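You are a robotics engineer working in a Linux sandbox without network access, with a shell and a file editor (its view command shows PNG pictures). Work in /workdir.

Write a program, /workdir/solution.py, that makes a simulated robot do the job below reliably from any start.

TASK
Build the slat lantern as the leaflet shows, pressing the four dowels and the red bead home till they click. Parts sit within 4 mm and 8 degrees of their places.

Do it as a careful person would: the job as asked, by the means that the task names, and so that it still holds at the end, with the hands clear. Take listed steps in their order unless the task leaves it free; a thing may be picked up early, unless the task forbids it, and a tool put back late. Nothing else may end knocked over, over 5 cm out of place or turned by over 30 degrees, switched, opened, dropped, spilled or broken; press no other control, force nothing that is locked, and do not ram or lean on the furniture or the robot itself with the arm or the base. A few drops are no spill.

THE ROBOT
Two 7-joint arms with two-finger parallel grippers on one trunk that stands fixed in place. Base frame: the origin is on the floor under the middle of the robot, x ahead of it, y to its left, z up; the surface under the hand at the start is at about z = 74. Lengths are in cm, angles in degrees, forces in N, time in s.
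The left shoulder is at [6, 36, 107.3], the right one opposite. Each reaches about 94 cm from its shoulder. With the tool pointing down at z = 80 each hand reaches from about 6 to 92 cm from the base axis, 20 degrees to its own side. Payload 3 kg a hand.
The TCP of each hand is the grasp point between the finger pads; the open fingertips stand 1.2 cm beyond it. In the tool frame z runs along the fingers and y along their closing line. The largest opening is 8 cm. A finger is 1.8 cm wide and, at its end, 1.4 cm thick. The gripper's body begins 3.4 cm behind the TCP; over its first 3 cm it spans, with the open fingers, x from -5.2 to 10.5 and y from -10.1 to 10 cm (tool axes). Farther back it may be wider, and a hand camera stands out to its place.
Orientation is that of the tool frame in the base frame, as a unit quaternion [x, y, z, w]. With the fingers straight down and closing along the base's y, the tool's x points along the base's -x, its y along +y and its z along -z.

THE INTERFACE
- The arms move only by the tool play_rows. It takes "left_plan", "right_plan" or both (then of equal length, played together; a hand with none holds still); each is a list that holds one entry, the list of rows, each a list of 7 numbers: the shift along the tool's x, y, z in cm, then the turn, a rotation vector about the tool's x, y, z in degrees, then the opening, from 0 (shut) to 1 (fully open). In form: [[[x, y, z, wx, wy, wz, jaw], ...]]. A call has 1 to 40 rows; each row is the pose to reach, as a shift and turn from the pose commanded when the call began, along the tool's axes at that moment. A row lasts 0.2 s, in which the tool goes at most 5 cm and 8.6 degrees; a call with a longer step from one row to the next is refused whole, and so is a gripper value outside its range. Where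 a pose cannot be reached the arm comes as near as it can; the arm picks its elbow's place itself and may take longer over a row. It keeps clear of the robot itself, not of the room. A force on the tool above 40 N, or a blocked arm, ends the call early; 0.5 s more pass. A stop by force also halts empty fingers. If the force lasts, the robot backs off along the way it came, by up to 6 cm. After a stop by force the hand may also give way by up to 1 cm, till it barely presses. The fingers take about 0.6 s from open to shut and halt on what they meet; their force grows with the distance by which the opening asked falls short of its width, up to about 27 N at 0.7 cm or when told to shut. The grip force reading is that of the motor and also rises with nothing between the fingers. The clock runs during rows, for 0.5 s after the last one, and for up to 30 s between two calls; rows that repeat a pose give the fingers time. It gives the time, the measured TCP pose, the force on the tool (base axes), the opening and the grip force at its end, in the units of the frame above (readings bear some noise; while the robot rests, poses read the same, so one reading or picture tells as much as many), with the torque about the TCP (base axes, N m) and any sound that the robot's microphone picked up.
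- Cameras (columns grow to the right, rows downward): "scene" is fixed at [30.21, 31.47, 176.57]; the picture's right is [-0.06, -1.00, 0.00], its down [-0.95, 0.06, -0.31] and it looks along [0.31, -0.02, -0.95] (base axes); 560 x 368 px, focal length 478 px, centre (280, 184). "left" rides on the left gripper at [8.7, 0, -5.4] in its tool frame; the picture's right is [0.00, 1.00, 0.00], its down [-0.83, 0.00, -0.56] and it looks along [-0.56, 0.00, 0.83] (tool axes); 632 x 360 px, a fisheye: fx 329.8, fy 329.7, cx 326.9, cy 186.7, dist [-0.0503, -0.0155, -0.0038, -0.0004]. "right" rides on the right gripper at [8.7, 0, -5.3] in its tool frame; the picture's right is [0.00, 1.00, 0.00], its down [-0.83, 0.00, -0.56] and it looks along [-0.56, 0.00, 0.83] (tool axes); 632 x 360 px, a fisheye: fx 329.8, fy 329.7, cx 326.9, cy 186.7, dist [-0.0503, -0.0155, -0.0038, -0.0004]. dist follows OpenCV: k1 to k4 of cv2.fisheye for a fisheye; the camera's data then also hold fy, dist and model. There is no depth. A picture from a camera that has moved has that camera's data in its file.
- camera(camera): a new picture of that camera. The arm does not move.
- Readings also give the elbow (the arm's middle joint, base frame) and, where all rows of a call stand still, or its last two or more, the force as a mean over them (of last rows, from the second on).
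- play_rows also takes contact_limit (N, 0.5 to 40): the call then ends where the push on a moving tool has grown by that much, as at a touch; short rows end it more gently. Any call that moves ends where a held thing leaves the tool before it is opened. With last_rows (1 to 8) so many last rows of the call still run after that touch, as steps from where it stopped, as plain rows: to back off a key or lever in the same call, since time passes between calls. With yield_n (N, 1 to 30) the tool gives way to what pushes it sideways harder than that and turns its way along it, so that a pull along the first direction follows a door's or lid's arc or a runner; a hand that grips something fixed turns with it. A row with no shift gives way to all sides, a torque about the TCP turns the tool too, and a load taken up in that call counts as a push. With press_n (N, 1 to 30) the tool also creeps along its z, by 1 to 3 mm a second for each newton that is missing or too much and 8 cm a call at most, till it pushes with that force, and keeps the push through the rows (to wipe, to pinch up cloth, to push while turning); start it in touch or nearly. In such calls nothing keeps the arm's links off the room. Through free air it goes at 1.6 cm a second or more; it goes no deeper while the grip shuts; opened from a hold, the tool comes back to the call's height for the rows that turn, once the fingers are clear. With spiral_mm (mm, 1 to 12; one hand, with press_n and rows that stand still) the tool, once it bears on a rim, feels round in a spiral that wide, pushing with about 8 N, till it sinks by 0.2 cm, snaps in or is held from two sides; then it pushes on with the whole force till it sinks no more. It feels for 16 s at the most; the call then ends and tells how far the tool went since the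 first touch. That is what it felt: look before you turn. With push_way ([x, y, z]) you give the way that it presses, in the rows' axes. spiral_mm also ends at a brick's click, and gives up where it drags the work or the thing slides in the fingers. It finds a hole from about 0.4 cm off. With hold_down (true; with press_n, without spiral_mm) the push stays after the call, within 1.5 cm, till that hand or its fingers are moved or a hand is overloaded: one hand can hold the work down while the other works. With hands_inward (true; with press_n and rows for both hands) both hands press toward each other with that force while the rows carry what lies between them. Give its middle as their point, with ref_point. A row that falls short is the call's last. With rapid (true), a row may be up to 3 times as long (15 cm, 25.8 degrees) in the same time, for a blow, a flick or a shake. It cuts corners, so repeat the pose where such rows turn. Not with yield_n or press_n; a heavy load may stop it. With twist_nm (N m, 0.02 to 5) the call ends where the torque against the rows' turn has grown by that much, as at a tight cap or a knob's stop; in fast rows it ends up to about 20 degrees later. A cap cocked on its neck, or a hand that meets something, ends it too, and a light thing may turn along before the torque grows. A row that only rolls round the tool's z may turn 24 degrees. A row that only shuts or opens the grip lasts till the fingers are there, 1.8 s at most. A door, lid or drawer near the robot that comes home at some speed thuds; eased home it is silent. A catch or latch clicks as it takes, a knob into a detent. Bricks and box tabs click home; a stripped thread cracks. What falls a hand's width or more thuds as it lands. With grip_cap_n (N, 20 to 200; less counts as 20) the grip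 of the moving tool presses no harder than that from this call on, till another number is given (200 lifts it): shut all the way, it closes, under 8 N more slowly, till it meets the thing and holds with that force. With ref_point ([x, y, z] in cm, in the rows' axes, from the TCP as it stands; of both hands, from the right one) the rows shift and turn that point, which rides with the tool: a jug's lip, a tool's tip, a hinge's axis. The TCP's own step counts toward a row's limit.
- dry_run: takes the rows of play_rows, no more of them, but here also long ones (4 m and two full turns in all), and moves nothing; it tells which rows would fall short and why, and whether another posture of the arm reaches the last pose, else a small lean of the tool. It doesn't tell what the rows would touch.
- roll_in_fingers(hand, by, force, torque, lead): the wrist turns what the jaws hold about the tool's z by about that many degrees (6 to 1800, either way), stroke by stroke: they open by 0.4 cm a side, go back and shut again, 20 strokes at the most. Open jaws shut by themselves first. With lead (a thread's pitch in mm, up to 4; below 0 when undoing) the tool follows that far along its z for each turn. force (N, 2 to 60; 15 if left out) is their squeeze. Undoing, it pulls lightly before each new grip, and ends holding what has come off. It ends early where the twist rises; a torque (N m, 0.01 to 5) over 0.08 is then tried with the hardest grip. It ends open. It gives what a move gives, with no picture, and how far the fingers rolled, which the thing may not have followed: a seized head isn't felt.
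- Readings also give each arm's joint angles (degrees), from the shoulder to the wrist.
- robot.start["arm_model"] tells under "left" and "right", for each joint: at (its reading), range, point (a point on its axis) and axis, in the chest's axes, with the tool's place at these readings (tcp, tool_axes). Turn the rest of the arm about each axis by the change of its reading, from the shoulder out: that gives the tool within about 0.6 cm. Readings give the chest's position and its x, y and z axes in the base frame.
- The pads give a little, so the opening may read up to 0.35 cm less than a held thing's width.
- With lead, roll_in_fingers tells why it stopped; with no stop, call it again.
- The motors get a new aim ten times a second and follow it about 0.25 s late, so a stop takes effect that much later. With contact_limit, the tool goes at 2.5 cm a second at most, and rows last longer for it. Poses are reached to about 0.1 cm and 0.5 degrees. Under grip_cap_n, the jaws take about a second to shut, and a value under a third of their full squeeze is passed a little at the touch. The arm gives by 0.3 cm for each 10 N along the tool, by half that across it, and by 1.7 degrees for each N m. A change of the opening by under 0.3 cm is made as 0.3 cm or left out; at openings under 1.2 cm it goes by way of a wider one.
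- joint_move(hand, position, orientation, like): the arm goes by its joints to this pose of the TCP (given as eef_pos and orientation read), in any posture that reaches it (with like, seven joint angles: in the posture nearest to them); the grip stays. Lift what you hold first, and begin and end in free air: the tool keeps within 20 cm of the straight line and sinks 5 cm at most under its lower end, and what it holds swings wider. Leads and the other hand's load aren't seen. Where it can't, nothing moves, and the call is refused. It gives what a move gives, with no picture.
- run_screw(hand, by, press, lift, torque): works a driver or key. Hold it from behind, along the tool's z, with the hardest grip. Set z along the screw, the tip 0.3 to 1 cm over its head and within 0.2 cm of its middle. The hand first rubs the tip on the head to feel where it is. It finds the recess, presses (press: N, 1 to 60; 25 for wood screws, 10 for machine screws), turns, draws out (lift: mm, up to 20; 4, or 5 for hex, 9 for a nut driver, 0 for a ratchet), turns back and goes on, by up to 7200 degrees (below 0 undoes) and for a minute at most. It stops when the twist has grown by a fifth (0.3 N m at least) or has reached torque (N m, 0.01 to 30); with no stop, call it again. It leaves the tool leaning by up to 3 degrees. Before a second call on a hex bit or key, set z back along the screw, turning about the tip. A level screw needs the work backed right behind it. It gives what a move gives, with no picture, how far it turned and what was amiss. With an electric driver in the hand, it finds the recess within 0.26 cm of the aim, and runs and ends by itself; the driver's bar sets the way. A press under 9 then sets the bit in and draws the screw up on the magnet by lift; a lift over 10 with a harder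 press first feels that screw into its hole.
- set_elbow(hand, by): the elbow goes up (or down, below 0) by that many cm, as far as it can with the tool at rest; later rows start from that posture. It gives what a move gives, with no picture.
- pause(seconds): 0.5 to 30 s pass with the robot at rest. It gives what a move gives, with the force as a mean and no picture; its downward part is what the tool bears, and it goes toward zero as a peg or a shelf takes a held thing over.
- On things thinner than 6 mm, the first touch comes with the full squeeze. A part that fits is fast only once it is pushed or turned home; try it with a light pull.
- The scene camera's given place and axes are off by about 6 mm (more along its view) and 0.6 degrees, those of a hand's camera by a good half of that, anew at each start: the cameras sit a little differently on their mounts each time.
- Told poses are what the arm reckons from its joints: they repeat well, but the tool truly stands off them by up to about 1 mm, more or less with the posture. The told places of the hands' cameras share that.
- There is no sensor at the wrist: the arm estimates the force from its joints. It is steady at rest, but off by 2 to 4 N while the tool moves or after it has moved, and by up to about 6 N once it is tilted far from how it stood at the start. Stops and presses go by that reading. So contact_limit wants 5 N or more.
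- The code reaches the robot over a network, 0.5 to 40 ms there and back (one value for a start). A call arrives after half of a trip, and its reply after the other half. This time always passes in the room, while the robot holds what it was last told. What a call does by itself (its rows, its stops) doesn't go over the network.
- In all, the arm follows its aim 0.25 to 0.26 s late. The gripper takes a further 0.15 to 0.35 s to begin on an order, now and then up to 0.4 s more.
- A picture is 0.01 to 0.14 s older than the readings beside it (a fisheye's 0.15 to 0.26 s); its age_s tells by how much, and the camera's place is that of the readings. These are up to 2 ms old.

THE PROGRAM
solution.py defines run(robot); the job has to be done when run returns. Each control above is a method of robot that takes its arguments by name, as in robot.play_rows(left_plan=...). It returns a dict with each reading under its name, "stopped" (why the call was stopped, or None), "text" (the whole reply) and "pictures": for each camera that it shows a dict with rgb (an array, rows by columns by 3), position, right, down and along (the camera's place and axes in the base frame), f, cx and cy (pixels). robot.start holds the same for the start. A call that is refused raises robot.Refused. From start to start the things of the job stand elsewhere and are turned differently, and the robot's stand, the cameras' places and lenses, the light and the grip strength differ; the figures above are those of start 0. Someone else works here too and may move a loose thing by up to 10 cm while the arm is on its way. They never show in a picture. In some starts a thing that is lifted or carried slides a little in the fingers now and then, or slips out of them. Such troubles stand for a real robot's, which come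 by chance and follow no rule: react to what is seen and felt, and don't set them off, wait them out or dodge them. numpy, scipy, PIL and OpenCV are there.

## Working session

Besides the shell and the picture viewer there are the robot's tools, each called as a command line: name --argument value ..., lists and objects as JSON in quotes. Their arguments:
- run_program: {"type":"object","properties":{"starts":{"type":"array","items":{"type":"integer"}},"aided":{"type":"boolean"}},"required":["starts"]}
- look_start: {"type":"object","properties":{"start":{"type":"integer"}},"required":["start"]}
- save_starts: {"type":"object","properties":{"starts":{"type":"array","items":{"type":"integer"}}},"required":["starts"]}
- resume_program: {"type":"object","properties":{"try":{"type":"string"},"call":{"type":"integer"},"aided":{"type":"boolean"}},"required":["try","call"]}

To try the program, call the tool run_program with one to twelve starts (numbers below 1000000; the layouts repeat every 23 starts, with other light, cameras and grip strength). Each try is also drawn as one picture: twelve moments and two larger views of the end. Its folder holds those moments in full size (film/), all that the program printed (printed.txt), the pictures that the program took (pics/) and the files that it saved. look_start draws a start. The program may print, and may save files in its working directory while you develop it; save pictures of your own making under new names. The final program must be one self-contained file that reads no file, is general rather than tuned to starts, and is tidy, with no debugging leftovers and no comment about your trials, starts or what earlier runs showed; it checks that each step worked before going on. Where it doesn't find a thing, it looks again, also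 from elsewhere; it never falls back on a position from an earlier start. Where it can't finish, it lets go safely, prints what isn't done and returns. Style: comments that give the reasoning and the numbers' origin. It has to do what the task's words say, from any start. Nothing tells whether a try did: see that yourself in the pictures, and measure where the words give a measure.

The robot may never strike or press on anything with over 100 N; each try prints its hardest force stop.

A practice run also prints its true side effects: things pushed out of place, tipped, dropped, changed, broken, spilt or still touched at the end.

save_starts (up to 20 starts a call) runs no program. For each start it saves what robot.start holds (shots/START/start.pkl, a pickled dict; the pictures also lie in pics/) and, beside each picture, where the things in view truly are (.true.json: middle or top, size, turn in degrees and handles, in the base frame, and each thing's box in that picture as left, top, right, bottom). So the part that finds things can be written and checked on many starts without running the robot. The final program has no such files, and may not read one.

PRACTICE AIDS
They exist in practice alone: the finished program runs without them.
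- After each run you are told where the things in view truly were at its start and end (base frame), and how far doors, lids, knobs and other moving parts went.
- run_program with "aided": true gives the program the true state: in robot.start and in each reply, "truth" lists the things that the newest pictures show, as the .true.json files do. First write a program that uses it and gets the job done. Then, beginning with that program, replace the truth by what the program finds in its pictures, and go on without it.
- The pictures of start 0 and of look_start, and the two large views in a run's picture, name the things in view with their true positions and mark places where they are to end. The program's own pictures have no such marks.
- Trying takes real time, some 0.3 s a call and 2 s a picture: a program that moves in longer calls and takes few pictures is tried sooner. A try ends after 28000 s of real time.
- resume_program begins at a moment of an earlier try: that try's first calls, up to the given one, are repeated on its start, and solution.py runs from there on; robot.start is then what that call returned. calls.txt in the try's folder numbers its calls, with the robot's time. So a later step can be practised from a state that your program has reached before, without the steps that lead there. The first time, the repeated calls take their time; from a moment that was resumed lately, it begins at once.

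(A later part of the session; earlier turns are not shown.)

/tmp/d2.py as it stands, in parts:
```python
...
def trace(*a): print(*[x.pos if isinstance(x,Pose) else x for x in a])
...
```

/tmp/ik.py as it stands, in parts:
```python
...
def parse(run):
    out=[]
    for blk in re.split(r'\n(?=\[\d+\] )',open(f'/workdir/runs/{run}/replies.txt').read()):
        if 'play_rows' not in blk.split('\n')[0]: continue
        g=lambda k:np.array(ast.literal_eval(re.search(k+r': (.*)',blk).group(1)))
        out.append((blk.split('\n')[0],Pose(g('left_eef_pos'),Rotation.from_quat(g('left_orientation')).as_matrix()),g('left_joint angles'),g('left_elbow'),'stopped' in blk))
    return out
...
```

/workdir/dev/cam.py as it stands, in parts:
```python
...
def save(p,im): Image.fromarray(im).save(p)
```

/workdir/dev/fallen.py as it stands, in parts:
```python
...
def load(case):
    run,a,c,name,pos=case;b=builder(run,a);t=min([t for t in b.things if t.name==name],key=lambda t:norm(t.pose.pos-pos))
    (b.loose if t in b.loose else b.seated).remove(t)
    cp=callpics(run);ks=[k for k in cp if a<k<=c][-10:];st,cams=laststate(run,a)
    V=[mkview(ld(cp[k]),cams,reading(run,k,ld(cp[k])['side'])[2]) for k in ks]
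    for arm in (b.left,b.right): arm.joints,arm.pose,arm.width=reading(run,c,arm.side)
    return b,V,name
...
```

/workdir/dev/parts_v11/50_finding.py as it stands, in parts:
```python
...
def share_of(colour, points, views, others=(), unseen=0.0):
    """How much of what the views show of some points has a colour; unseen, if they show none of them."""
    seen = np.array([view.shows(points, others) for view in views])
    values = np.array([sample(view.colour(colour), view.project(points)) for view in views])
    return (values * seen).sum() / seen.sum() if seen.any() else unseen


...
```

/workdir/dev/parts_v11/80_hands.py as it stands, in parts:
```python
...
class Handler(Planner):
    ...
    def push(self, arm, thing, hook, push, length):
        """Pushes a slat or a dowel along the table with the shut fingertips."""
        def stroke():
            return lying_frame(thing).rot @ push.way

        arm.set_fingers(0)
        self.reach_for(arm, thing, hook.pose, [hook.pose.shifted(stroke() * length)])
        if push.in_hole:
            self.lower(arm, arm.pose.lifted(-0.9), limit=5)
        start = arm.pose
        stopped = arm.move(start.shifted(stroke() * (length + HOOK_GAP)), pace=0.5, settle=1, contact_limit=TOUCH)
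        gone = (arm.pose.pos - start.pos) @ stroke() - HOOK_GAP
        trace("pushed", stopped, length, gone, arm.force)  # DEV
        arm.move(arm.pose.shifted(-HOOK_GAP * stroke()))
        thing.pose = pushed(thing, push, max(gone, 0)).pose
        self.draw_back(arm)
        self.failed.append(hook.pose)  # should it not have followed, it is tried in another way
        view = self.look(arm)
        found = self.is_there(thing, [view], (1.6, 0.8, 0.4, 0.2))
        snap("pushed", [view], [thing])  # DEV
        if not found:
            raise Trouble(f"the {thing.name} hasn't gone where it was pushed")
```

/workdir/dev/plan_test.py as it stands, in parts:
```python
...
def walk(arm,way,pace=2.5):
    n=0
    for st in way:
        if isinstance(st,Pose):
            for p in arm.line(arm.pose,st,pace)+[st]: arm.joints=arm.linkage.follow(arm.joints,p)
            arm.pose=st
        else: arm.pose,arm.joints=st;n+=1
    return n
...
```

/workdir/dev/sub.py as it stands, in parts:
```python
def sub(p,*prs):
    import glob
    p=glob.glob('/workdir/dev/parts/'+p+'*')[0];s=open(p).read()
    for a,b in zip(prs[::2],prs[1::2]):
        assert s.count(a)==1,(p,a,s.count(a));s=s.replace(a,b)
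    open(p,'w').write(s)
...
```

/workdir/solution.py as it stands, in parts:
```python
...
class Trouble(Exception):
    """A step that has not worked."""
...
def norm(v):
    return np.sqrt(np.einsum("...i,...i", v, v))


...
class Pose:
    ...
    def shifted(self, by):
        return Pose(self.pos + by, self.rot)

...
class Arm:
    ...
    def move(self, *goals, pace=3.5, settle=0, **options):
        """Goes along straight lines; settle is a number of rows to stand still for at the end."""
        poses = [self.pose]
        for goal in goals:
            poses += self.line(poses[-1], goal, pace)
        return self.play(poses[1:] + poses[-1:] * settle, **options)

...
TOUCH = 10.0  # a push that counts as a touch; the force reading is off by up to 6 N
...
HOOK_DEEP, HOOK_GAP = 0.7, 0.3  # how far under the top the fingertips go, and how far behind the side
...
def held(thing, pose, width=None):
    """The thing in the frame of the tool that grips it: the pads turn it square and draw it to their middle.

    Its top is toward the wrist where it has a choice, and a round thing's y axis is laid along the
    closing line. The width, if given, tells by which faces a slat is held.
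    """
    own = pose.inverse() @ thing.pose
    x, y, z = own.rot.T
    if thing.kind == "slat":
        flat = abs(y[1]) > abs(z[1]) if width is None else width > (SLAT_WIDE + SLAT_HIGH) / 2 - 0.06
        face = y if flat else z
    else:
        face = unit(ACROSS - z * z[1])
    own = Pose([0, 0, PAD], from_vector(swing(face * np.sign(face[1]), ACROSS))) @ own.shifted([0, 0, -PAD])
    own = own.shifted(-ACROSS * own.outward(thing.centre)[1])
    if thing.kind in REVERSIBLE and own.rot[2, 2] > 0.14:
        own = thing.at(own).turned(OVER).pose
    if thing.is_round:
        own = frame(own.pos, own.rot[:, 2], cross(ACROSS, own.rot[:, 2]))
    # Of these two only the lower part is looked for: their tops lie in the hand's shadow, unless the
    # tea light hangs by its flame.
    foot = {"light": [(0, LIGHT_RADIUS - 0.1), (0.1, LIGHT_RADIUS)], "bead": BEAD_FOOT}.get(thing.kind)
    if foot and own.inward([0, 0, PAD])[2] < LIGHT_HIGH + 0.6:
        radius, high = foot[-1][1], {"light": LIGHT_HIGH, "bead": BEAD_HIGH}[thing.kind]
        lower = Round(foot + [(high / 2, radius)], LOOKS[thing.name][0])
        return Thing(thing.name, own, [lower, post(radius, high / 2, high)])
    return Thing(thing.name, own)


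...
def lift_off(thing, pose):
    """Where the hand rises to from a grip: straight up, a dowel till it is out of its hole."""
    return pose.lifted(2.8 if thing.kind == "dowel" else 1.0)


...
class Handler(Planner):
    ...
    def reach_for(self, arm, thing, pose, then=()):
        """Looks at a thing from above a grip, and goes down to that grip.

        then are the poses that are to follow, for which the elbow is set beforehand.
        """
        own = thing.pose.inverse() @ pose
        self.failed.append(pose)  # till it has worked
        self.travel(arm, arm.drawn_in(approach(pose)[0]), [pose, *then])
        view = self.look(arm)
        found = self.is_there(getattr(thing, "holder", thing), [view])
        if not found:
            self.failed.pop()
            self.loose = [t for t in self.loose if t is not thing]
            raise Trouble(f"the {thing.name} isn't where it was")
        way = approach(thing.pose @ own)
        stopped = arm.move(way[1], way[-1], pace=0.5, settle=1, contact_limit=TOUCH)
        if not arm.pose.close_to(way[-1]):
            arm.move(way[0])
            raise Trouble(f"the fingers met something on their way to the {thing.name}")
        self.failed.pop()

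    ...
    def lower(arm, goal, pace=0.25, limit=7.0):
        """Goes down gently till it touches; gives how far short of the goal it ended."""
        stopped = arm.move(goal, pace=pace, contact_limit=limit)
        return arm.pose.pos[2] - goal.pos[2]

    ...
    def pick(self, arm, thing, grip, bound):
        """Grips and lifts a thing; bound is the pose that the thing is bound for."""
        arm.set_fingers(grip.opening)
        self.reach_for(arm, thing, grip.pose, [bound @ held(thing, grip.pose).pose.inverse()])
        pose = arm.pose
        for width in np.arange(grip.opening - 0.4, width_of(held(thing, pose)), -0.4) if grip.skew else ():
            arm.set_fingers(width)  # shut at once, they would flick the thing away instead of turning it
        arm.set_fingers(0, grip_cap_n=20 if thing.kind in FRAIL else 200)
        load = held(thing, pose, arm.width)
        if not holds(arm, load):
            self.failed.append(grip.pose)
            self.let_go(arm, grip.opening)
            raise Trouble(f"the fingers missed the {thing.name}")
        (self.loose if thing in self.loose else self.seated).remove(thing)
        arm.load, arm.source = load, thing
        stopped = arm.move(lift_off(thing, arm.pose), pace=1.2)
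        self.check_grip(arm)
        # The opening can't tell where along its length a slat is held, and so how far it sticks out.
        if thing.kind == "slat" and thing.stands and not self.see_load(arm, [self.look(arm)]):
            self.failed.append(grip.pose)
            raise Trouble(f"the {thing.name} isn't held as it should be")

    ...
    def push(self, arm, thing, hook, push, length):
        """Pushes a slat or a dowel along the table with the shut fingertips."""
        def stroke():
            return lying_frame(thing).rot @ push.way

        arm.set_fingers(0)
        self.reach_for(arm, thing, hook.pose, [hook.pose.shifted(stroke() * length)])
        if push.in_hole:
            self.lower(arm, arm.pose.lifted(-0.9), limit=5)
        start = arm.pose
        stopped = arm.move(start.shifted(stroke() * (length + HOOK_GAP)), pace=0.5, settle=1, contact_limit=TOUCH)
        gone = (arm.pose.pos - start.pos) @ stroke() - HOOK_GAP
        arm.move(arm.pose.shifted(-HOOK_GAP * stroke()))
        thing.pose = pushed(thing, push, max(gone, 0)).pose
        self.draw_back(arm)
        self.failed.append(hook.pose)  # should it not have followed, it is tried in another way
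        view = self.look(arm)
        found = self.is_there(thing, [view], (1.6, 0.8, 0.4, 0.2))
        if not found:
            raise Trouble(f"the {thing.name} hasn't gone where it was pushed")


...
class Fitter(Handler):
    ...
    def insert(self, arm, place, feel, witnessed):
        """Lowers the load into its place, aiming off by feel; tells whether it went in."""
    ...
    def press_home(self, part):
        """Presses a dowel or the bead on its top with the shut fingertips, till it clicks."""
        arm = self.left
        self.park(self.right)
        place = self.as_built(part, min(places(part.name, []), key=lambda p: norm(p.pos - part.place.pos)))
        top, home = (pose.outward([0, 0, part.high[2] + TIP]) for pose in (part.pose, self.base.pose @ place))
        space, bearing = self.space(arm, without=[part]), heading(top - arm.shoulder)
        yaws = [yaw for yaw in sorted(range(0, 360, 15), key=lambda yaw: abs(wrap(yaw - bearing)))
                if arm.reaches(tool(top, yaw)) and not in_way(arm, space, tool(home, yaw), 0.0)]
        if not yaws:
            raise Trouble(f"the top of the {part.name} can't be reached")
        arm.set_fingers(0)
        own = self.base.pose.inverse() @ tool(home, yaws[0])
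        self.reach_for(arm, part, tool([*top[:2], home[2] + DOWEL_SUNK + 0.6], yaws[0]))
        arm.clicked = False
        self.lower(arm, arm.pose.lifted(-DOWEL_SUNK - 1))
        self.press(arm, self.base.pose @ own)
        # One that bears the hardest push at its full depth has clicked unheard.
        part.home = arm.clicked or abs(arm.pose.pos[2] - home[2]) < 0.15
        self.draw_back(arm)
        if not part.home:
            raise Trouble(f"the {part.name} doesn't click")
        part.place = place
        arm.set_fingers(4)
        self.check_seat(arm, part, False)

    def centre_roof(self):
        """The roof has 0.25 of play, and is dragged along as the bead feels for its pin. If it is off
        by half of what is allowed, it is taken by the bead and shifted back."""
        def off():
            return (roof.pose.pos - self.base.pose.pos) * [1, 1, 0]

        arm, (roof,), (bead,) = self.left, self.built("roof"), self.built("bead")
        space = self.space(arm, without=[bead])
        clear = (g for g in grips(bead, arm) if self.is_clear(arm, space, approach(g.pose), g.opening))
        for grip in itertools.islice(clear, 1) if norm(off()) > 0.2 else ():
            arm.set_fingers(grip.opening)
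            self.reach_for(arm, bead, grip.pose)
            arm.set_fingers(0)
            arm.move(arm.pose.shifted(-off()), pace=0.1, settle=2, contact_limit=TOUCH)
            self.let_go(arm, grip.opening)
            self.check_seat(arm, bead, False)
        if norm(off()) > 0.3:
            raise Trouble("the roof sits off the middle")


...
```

View /workdir/v/a.png

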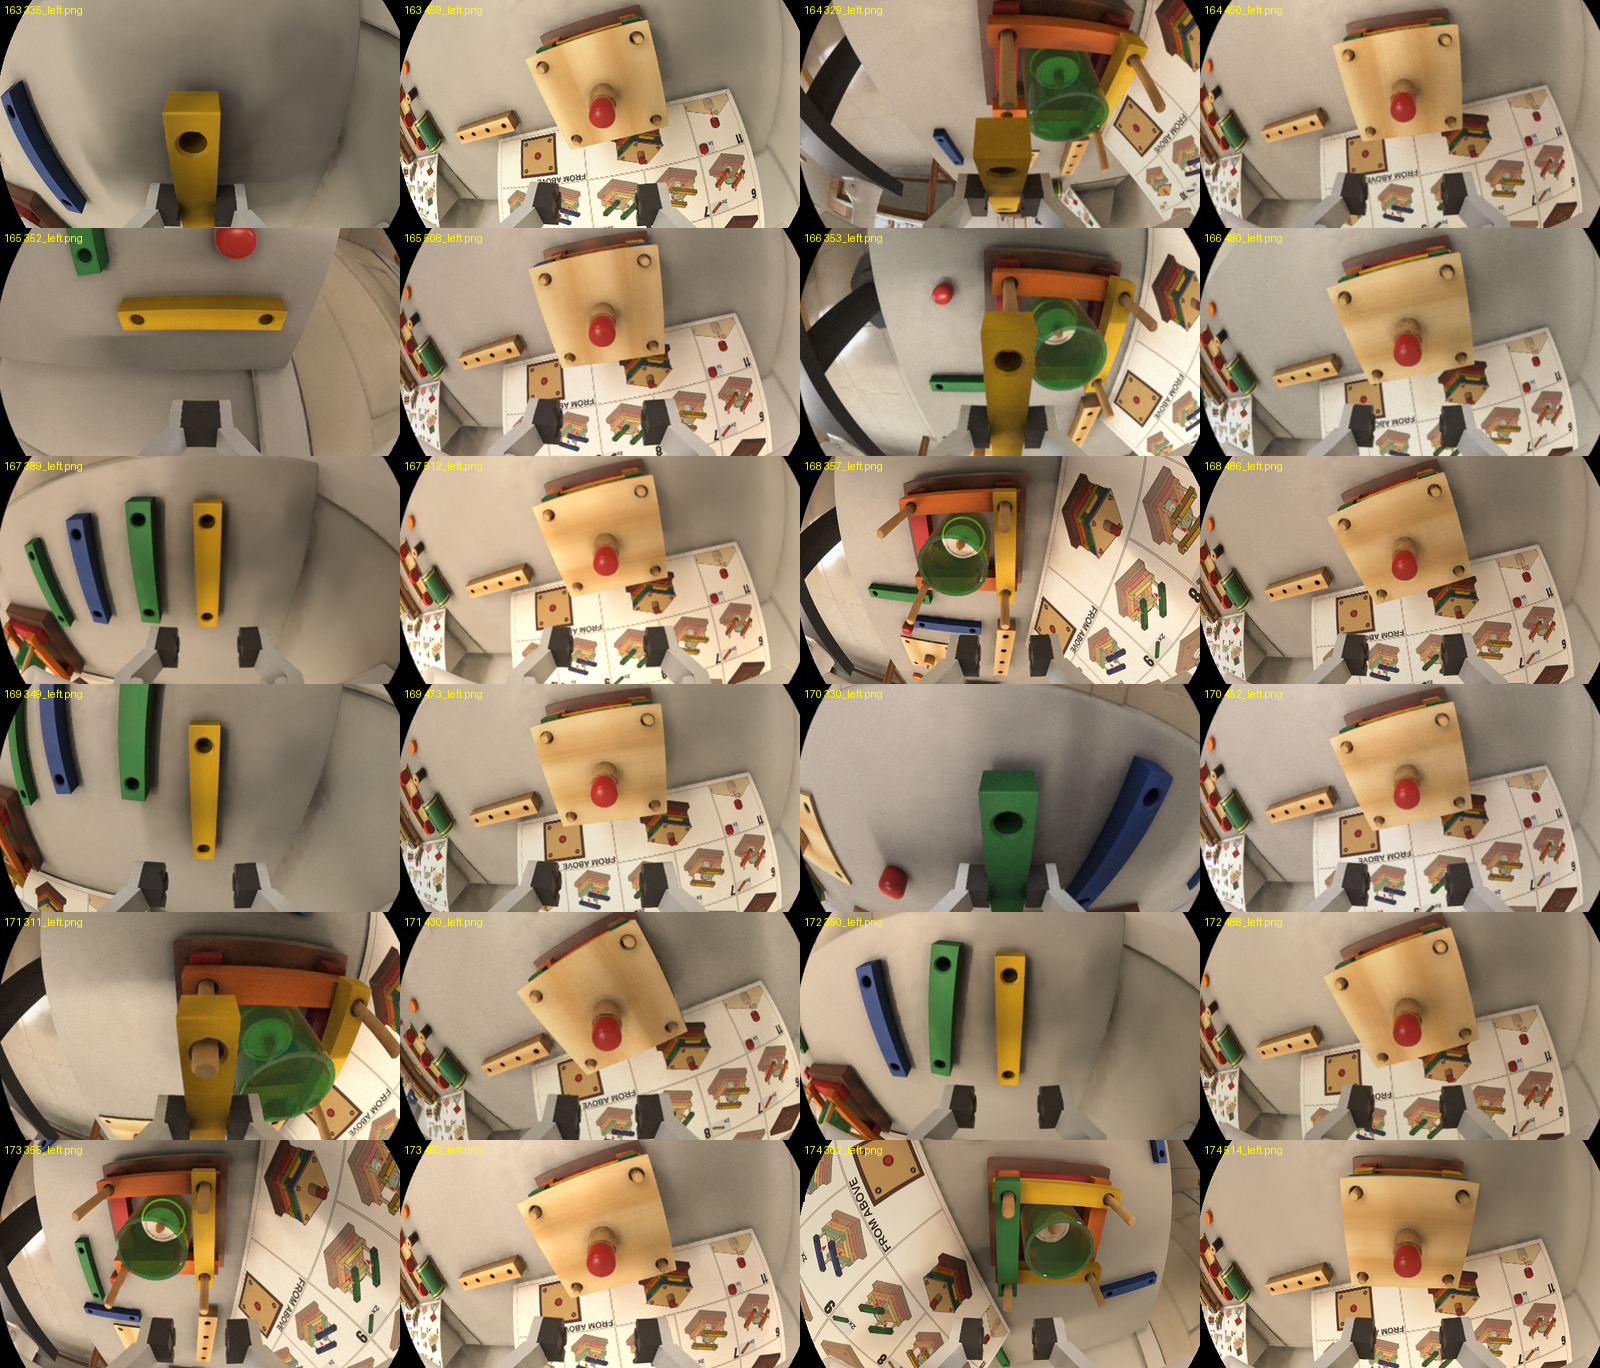

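```bash
cd /workdir; cat > dev/ends.py <<'EOF'
"""ends.py RUNPREFIX: for each try, a view into the lantern before the roof goes on, and the last view"""
import glob,json,sys,numpy as np
from PIL import Image, ImageDraw
runs=sorted(glob.glob(f'/workdir/runs/{sys.argv[1]}_start*'));S=200
W=Image.new('RGB',(6*S,S*((len(runs)+2)//3)))
def cam(f):
    j=json.load(open(f[:-3]+'json'));return j,np.array(j['position']),np.array([j['right'],j['down'],j['along']])
def crop(f,p,half):
    j,c,R=cam(f);d=R@(p-c);th=np.arctan2(np.hypot(*d[:2]),d[2]);u=330*th*d[:2]/np.hypot(*d[:2])+[327,187]
    return Image.open(f).convert('RGB').crop((u[0]-half,u[1]-half,u[0]+half,u[1]+half)).resize((S,S),Image.LANCZOS)
for k,r in enumerate(runs):
    fs=sorted(glob.glob(r+'/pics/*left.png'));j,c,R=cam(fs[-1]);mid=(c+R[2]*(87-c[2])/R[2][2])*[1,1,0]
    def score(f):
        j,c,R=cam(f);d=mid+[0,0,78]-c
        return np.hypot(*d[:2])/abs(d[2])+2*(R[2]@d/np.linalg.norm(d)<0.85)
    f=min(fs[len(fs)*45//100:len(fs)*85//100],key=score)
    for i,im in enumerate((crop(f,mid+[0,0,79],130),crop(fs[-1],mid+[0,0,86],170))):
        ImageDraw.Draw(im).text((3,3),r[-3:],fill=(255,255,0));W.paste(im,((k%3*2+i)*S,k//3*S))
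W.save('/workdir/v/a.png')
EOF
python3 dev/ends.py 040; sed -n 1094p solution.py; echo; grep -h "press\|eased" runs/033_start15[1-9]/trace.txt | grep -c "press None True"; grep -c "heard:" runs/033_start1*/replies.txt | tr '\n' ' '; python3 - <<'EOF'
import ast,re
src=open('/workdir/solution.py').read();t=ast.parse(src)
names=set()
for n in ast.walk(t):
    if isinstance(n,(ast.FunctionDef,ast.ClassDef)): names.add(n.name)
for n in t.body:
    if isinstance(n,ast.Assign):
        for x in ast.walk(n.targets[0]):
            if isinstance(x,ast.Name): names.add(x.id)
    if isinstance(n,(ast.Import,ast.ImportFrom)): names|={a.asname or a.name for a in n.names}
print('\nunused:',[n for n in names if len(re.findall(r'\b'+n+r'\b',src))<2 and not n.startswith('__')])
for f in ast.walk(t):
    if isinstance(f,ast.FunctionDef):
        st={x.id for x in ast.walk(f) if isinstance(x,ast.Name) and isinstance(x.ctx,ast.Store)}|{a.arg for a in f.args.args}
        ld={x.id for x in ast.walk(f) if isinstance(x,ast.Name) and isinstance(x.ctx,ast.Load)}
        if st-ld-{'_','self'}: print(f.name,st-ld-{'_','self'})
EOF
```

```text
    return all(share_of(slat.solids[0].colour, end, views, [t for t in others if t is not slat], 1) > 0.25 for end in ends)

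42
runs/033_start151/replies.txt:5 runs/033_start152/replies.txt:5 runs/033_start153/replies.txt:5 runs/033_start154/replies.txt:5 runs/033_start155/replies.txt:5 runs/033_start156/replies.txt:3 runs/033_start157/replies.txt:5 runs/033_start158/replies.txt:5 runs/033_start159/replies.txt:5 runs/033_start160/replies.txt:5 runs/033_start161/replies.txt:5 runs/033_start162/replies.txt:5 
unused: []
held {'x'}
reach_for {'stopped'}
lower {'stopped'}
pick {'stopped'}
push {'stopped'}
```

View /workdir/v/a.png

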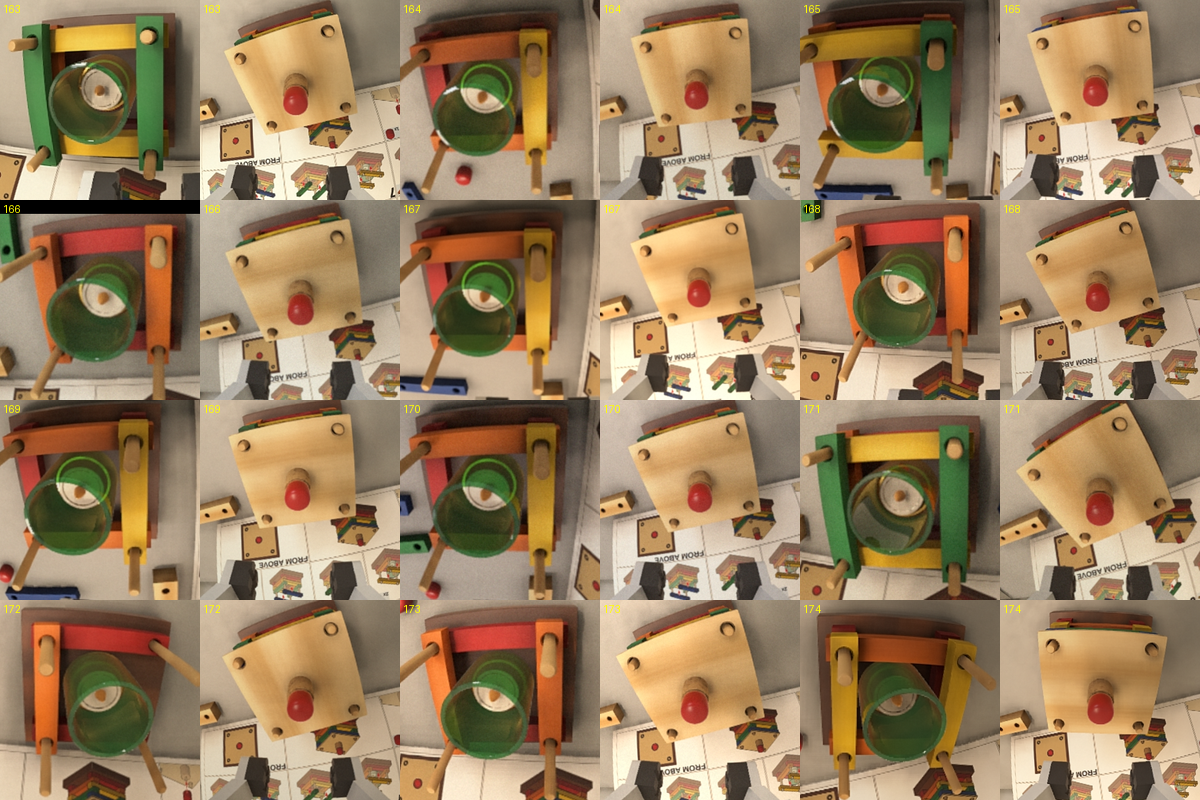

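```bash
cd /workdir/dev; cp ../solution.py solution_040.py; cat > /tmp/e9.py <<'EOF'
import sys; sys.path.insert(0,'/workdir/dev')
from sub import *
sub('80','''        stopped = arm.move(way[1], way[-1], pace=0.5, settle=1, contact_limit=TOUCH)
        trace("down", stopped, ''','''        arm.move(way[1], way[-1], pace=0.5, settle=1, contact_limit=TOUCH)
        trace("down", ''',
'''        stopped = arm.move(goal, pace=pace, contact_limit=limit)
        trace("lower", stopped, ''','''        arm.move(goal, pace=pace, contact_limit=limit)
        trace("lower", ''',
'''        stopped = arm.move(lift_off(thing, arm.pose), pace=1.2)
        trace("lifted", stopped, ''','''        arm.move(lift_off(thing, arm.pose), pace=1.2)
        trace("lifted", ''',
'''        stopped = arm.move(start.shifted(stroke() * (length + HOOK_GAP)), pace=0.5, settle=1, contact_limit=TOUCH)
''','''        arm.move(start.shifted(stroke() * (length + HOOK_GAP)), pace=0.5, settle=1, contact_limit=TOUCH)
''','trace("pushed", stopped, ','trace("pushed", ')
sub('70','''    x, y, z = own.rot.T
''','''    _, y, z = own.rot.T
''')
sub('50','''    return all(share_of(slat.solids[0].colour, end, views, [t for t in others if t is not slat], 1) > 0.25 for end in ends)
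''','''    others = [t for t in others if t is not slat]
    return all(share_of(slat.solids[0].colour, end, views, others, 1) > 0.25 for end in ends)
''')
sub('85','''            raise Trouble(f"the {part.name} doesn't click")
''','''            raise Trouble(f"the {part.name} doesn't click")
        if not arm.clicked:
            print(f"the {part.name} is down at its full depth, but no click was heard")
''',
'''        for grip in itertools.islice(clear, 1) if norm(off()) > 0.2 else ():
''','''        grip = next(clear, None) if norm(off()) > 0.2 else None
        if grip:
''')
EOF
python3 /tmp/e9.py; ./build.sh final; diff solution_040.py ../solution.py; python3 -c "import ast;ast.parse(open('/workdir/solution.py').read())"; grep -n '#\|"""' parts/30_vision.py parts/50_finding.py | grep -v "DEV\|-----" | cut -d: -f3- | sed 's/^ *//' | cut -c1-150
```

```text
2723 solution.py
1094c1094,1095
<     return all(share_of(slat.solids[0].colour, end, views, [t for t in others if t is not slat], 1) > 0.25 for end in ends)
---
>     others = [t for t in others if t is not slat]
>     return all(share_of(slat.solids[0].colour, end, views, others, 1) > 0.25 for end in ends)
1830c1831
<     x, y, z = own.rot.T
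---
>     _, y, z = own.rot.T
2246c2247
<         stopped = arm.move(way[1], way[-1], pace=0.5, settle=1, contact_limit=TOUCH)
---
>         arm.move(way[1], way[-1], pace=0.5, settle=1, contact_limit=TOUCH)
2255c2256
<         stopped = arm.move(goal, pace=pace, contact_limit=limit)
---
>         arm.move(goal, pace=pace, contact_limit=limit)
2277c2278
<         stopped = arm.move(lift_off(thing, arm.pose), pace=1.2)
---
>         arm.move(lift_off(thing, arm.pose), pace=1.2)
2342c2343
<         stopped = arm.move(start.shifted(stroke() * (length + HOOK_GAP)), pace=0.5, settle=1, contact_limit=TOUCH)
---
>         arm.move(start.shifted(stroke() * (length + HOOK_GAP)), pace=0.5, settle=1, contact_limit=TOUCH)
2555a2557,2558
>         if not arm.clicked:
>             print(f"the {part.name} is down at its full depth, but no click was heard")
2569c2572,2573
<         for grip in itertools.islice(clear, 1) if norm(off()) > 0.2 else ():
---
>         grip = next(clear, None) if norm(off()) > 0.2 else None
>         if grip:
# Pictures
# Hue (degrees) and saturation of each material once the table has been balanced to grey. The
# ranges are wide enough for shaded sides and for highlights, where the red channel clips.
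"""What is learnt about a hand's camera: its mount's error and its colour cast."""
self.mount = np.zeros(6)  # a shift and a turn, in the camera's own axes
"""The image's values at pixels of any shape (..., 2); zero outside."""
"""A picture of a hand's fisheye camera. hands are the grippers, which may hide things."""
"""Gives the view a camera of its own, whose mount may be fitted to this one picture."""
"""The pixels of points, by OpenCV's fisheye model; far outside for those behind."""
"""Which points lie in the picture (within the lens' bright circle) and are not hidden."""
"""The colour of the table, which fills most of a picture taken from high above it."""
"""How well each pixel has a colour, from 0 to 1. White, black and the glass's tint go by contrast."""
# Fitting a model to the edges in pictures
"""Points on a solid's outline, in its own frame, and the outline's outward normals in the picture."""
straight = (unit(forth - here) * unit(here - back)).sum(1) > 0.9  # corners are blurred away
"""Where a thing's outline is found in one view, within reach (cm) of where it is expected."""
if thing.kind == "light":  # while it is upright, only its top stands out from the table
# First the step from the thing's colour to another one, the nearest of equal ones.
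# Then, to a fraction of a pixel, the steepest change of the picture itself next to it.
"""How far, in pixels, the model's outline lies outside the edges found."""
# How far a pose may be off, for its shifts and its turns about the thing's own axes (0: fixed).
MOUNT = (0.3, 0.3, 0.5, 0.35, 0.35, 0.35)  # the given errors of a camera's mount
"""Moves things (and cameras' mounts) so that the models' outlines lie on the edges.
"""
for _ in range(3):  # Gauss-Newton steps, each with its weights found by iteration
# Edges count fully up to the typical error, so that a model that is far off is drawn in.
FOUND = 0.45  # a true fit gives an agreement of 0.7 and more
"""The agreement from which a thing counts as found. The glass's edges are faint, and much of a
dowel, the rack or the lantern is seen against other wood."""
"""The share of the expected outline that was found within 1.5 pixels (or 0.6 mm, close up)."""
"""Fits a thing, with what rides on it, to views, searching ever closer; gives the agreement."""
# Finding things
"""The middle of the leaflet's foot: where its border is brightest against its surroundings."""
# The first search covers all places from which the parts in front of it could be reached.
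"""The room, from the leaflet and from the two edges of the table that lie near it."""
"""The line along which the brightness steps most steadily, away from coloured things."""
step = white[0] - white[1] - (white[2] - white[3]) * 0.25 / 0.9  # less a shadow's even slope
# How each kind is sought from above: its colour, the height at which it is cut, and the length
# and width of that cut (no width: a disc). Of the shade, which is clear, only the rim is sure to show.
"""A filter that gives the mean within a shape less the mean over a band around it."""
"""The table as seen from above, put together from several views."""
"""The colour's map on a level plane; near and steep views count most."""
"""Likely poses of a kind of thing that stands at some rise, the best first, away from known things."""
if name == "rack":  # the roof is of the same wood; lying behind the rack, it shows in the upper cut alone
"""The nearest views that show much of a thing."""
"""How a thing can be out of place: one that rests on the table can only shift and turn on it."""
"""How much of what the views show of some points has a colour; unseen, if they show none of them."""
"""Tells the tea light from other bright spots, and its top from its foot."""
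"""Where a dowel is, nearly all of its axis shows wood; where there is none, half of it at the most."""
"""A slat that has been shifted along itself still fits by its long edges; but then one end is bare."""
"""Tells a slat's top from its side, which is nearly as wide: above 0 if the holes are seen where
they should be, below 0 if they aren't. A hole is darker than the paint by 0.6 and more."""
"""Seeks one thing for each of the names and fits it to count views; gives those found."""
"""Points in space that have a colour from all sides and belong to no known thing, each with the
number of views that show it against another colour."""
"""The points within a capsule, for the few places where it holds the most weight."""
"""The thing at rest on the table, if it is nearly so."""
thing = thing.turned(turn("z", heading(thing.pose.rot[2]) - 90))  # its y axis upward
# The half length and the radius of a capsule that holds a part.
"""Rough poses of a part that may have fallen: from its colour in space, or by heights if it has none."""
if part.kind == "light":  # on its rim, or overturned and propped up by its flame
"""Seeks a part that may lie in any way, also on top of others; gives it, or None."""
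"""It has to be borne by something, and to be clear of all but what it may hang on or stand in."""
"""Where it fits as well, a thing is rather taken to stand as it should."""
"""Things with long, sharp edges serve as marks for the calibration."""
"""Fits the cameras' mounts, together with the marks, to views from several sides."""
"""The base's pose with its x axis along the grain, where the brightness varies least."""
```

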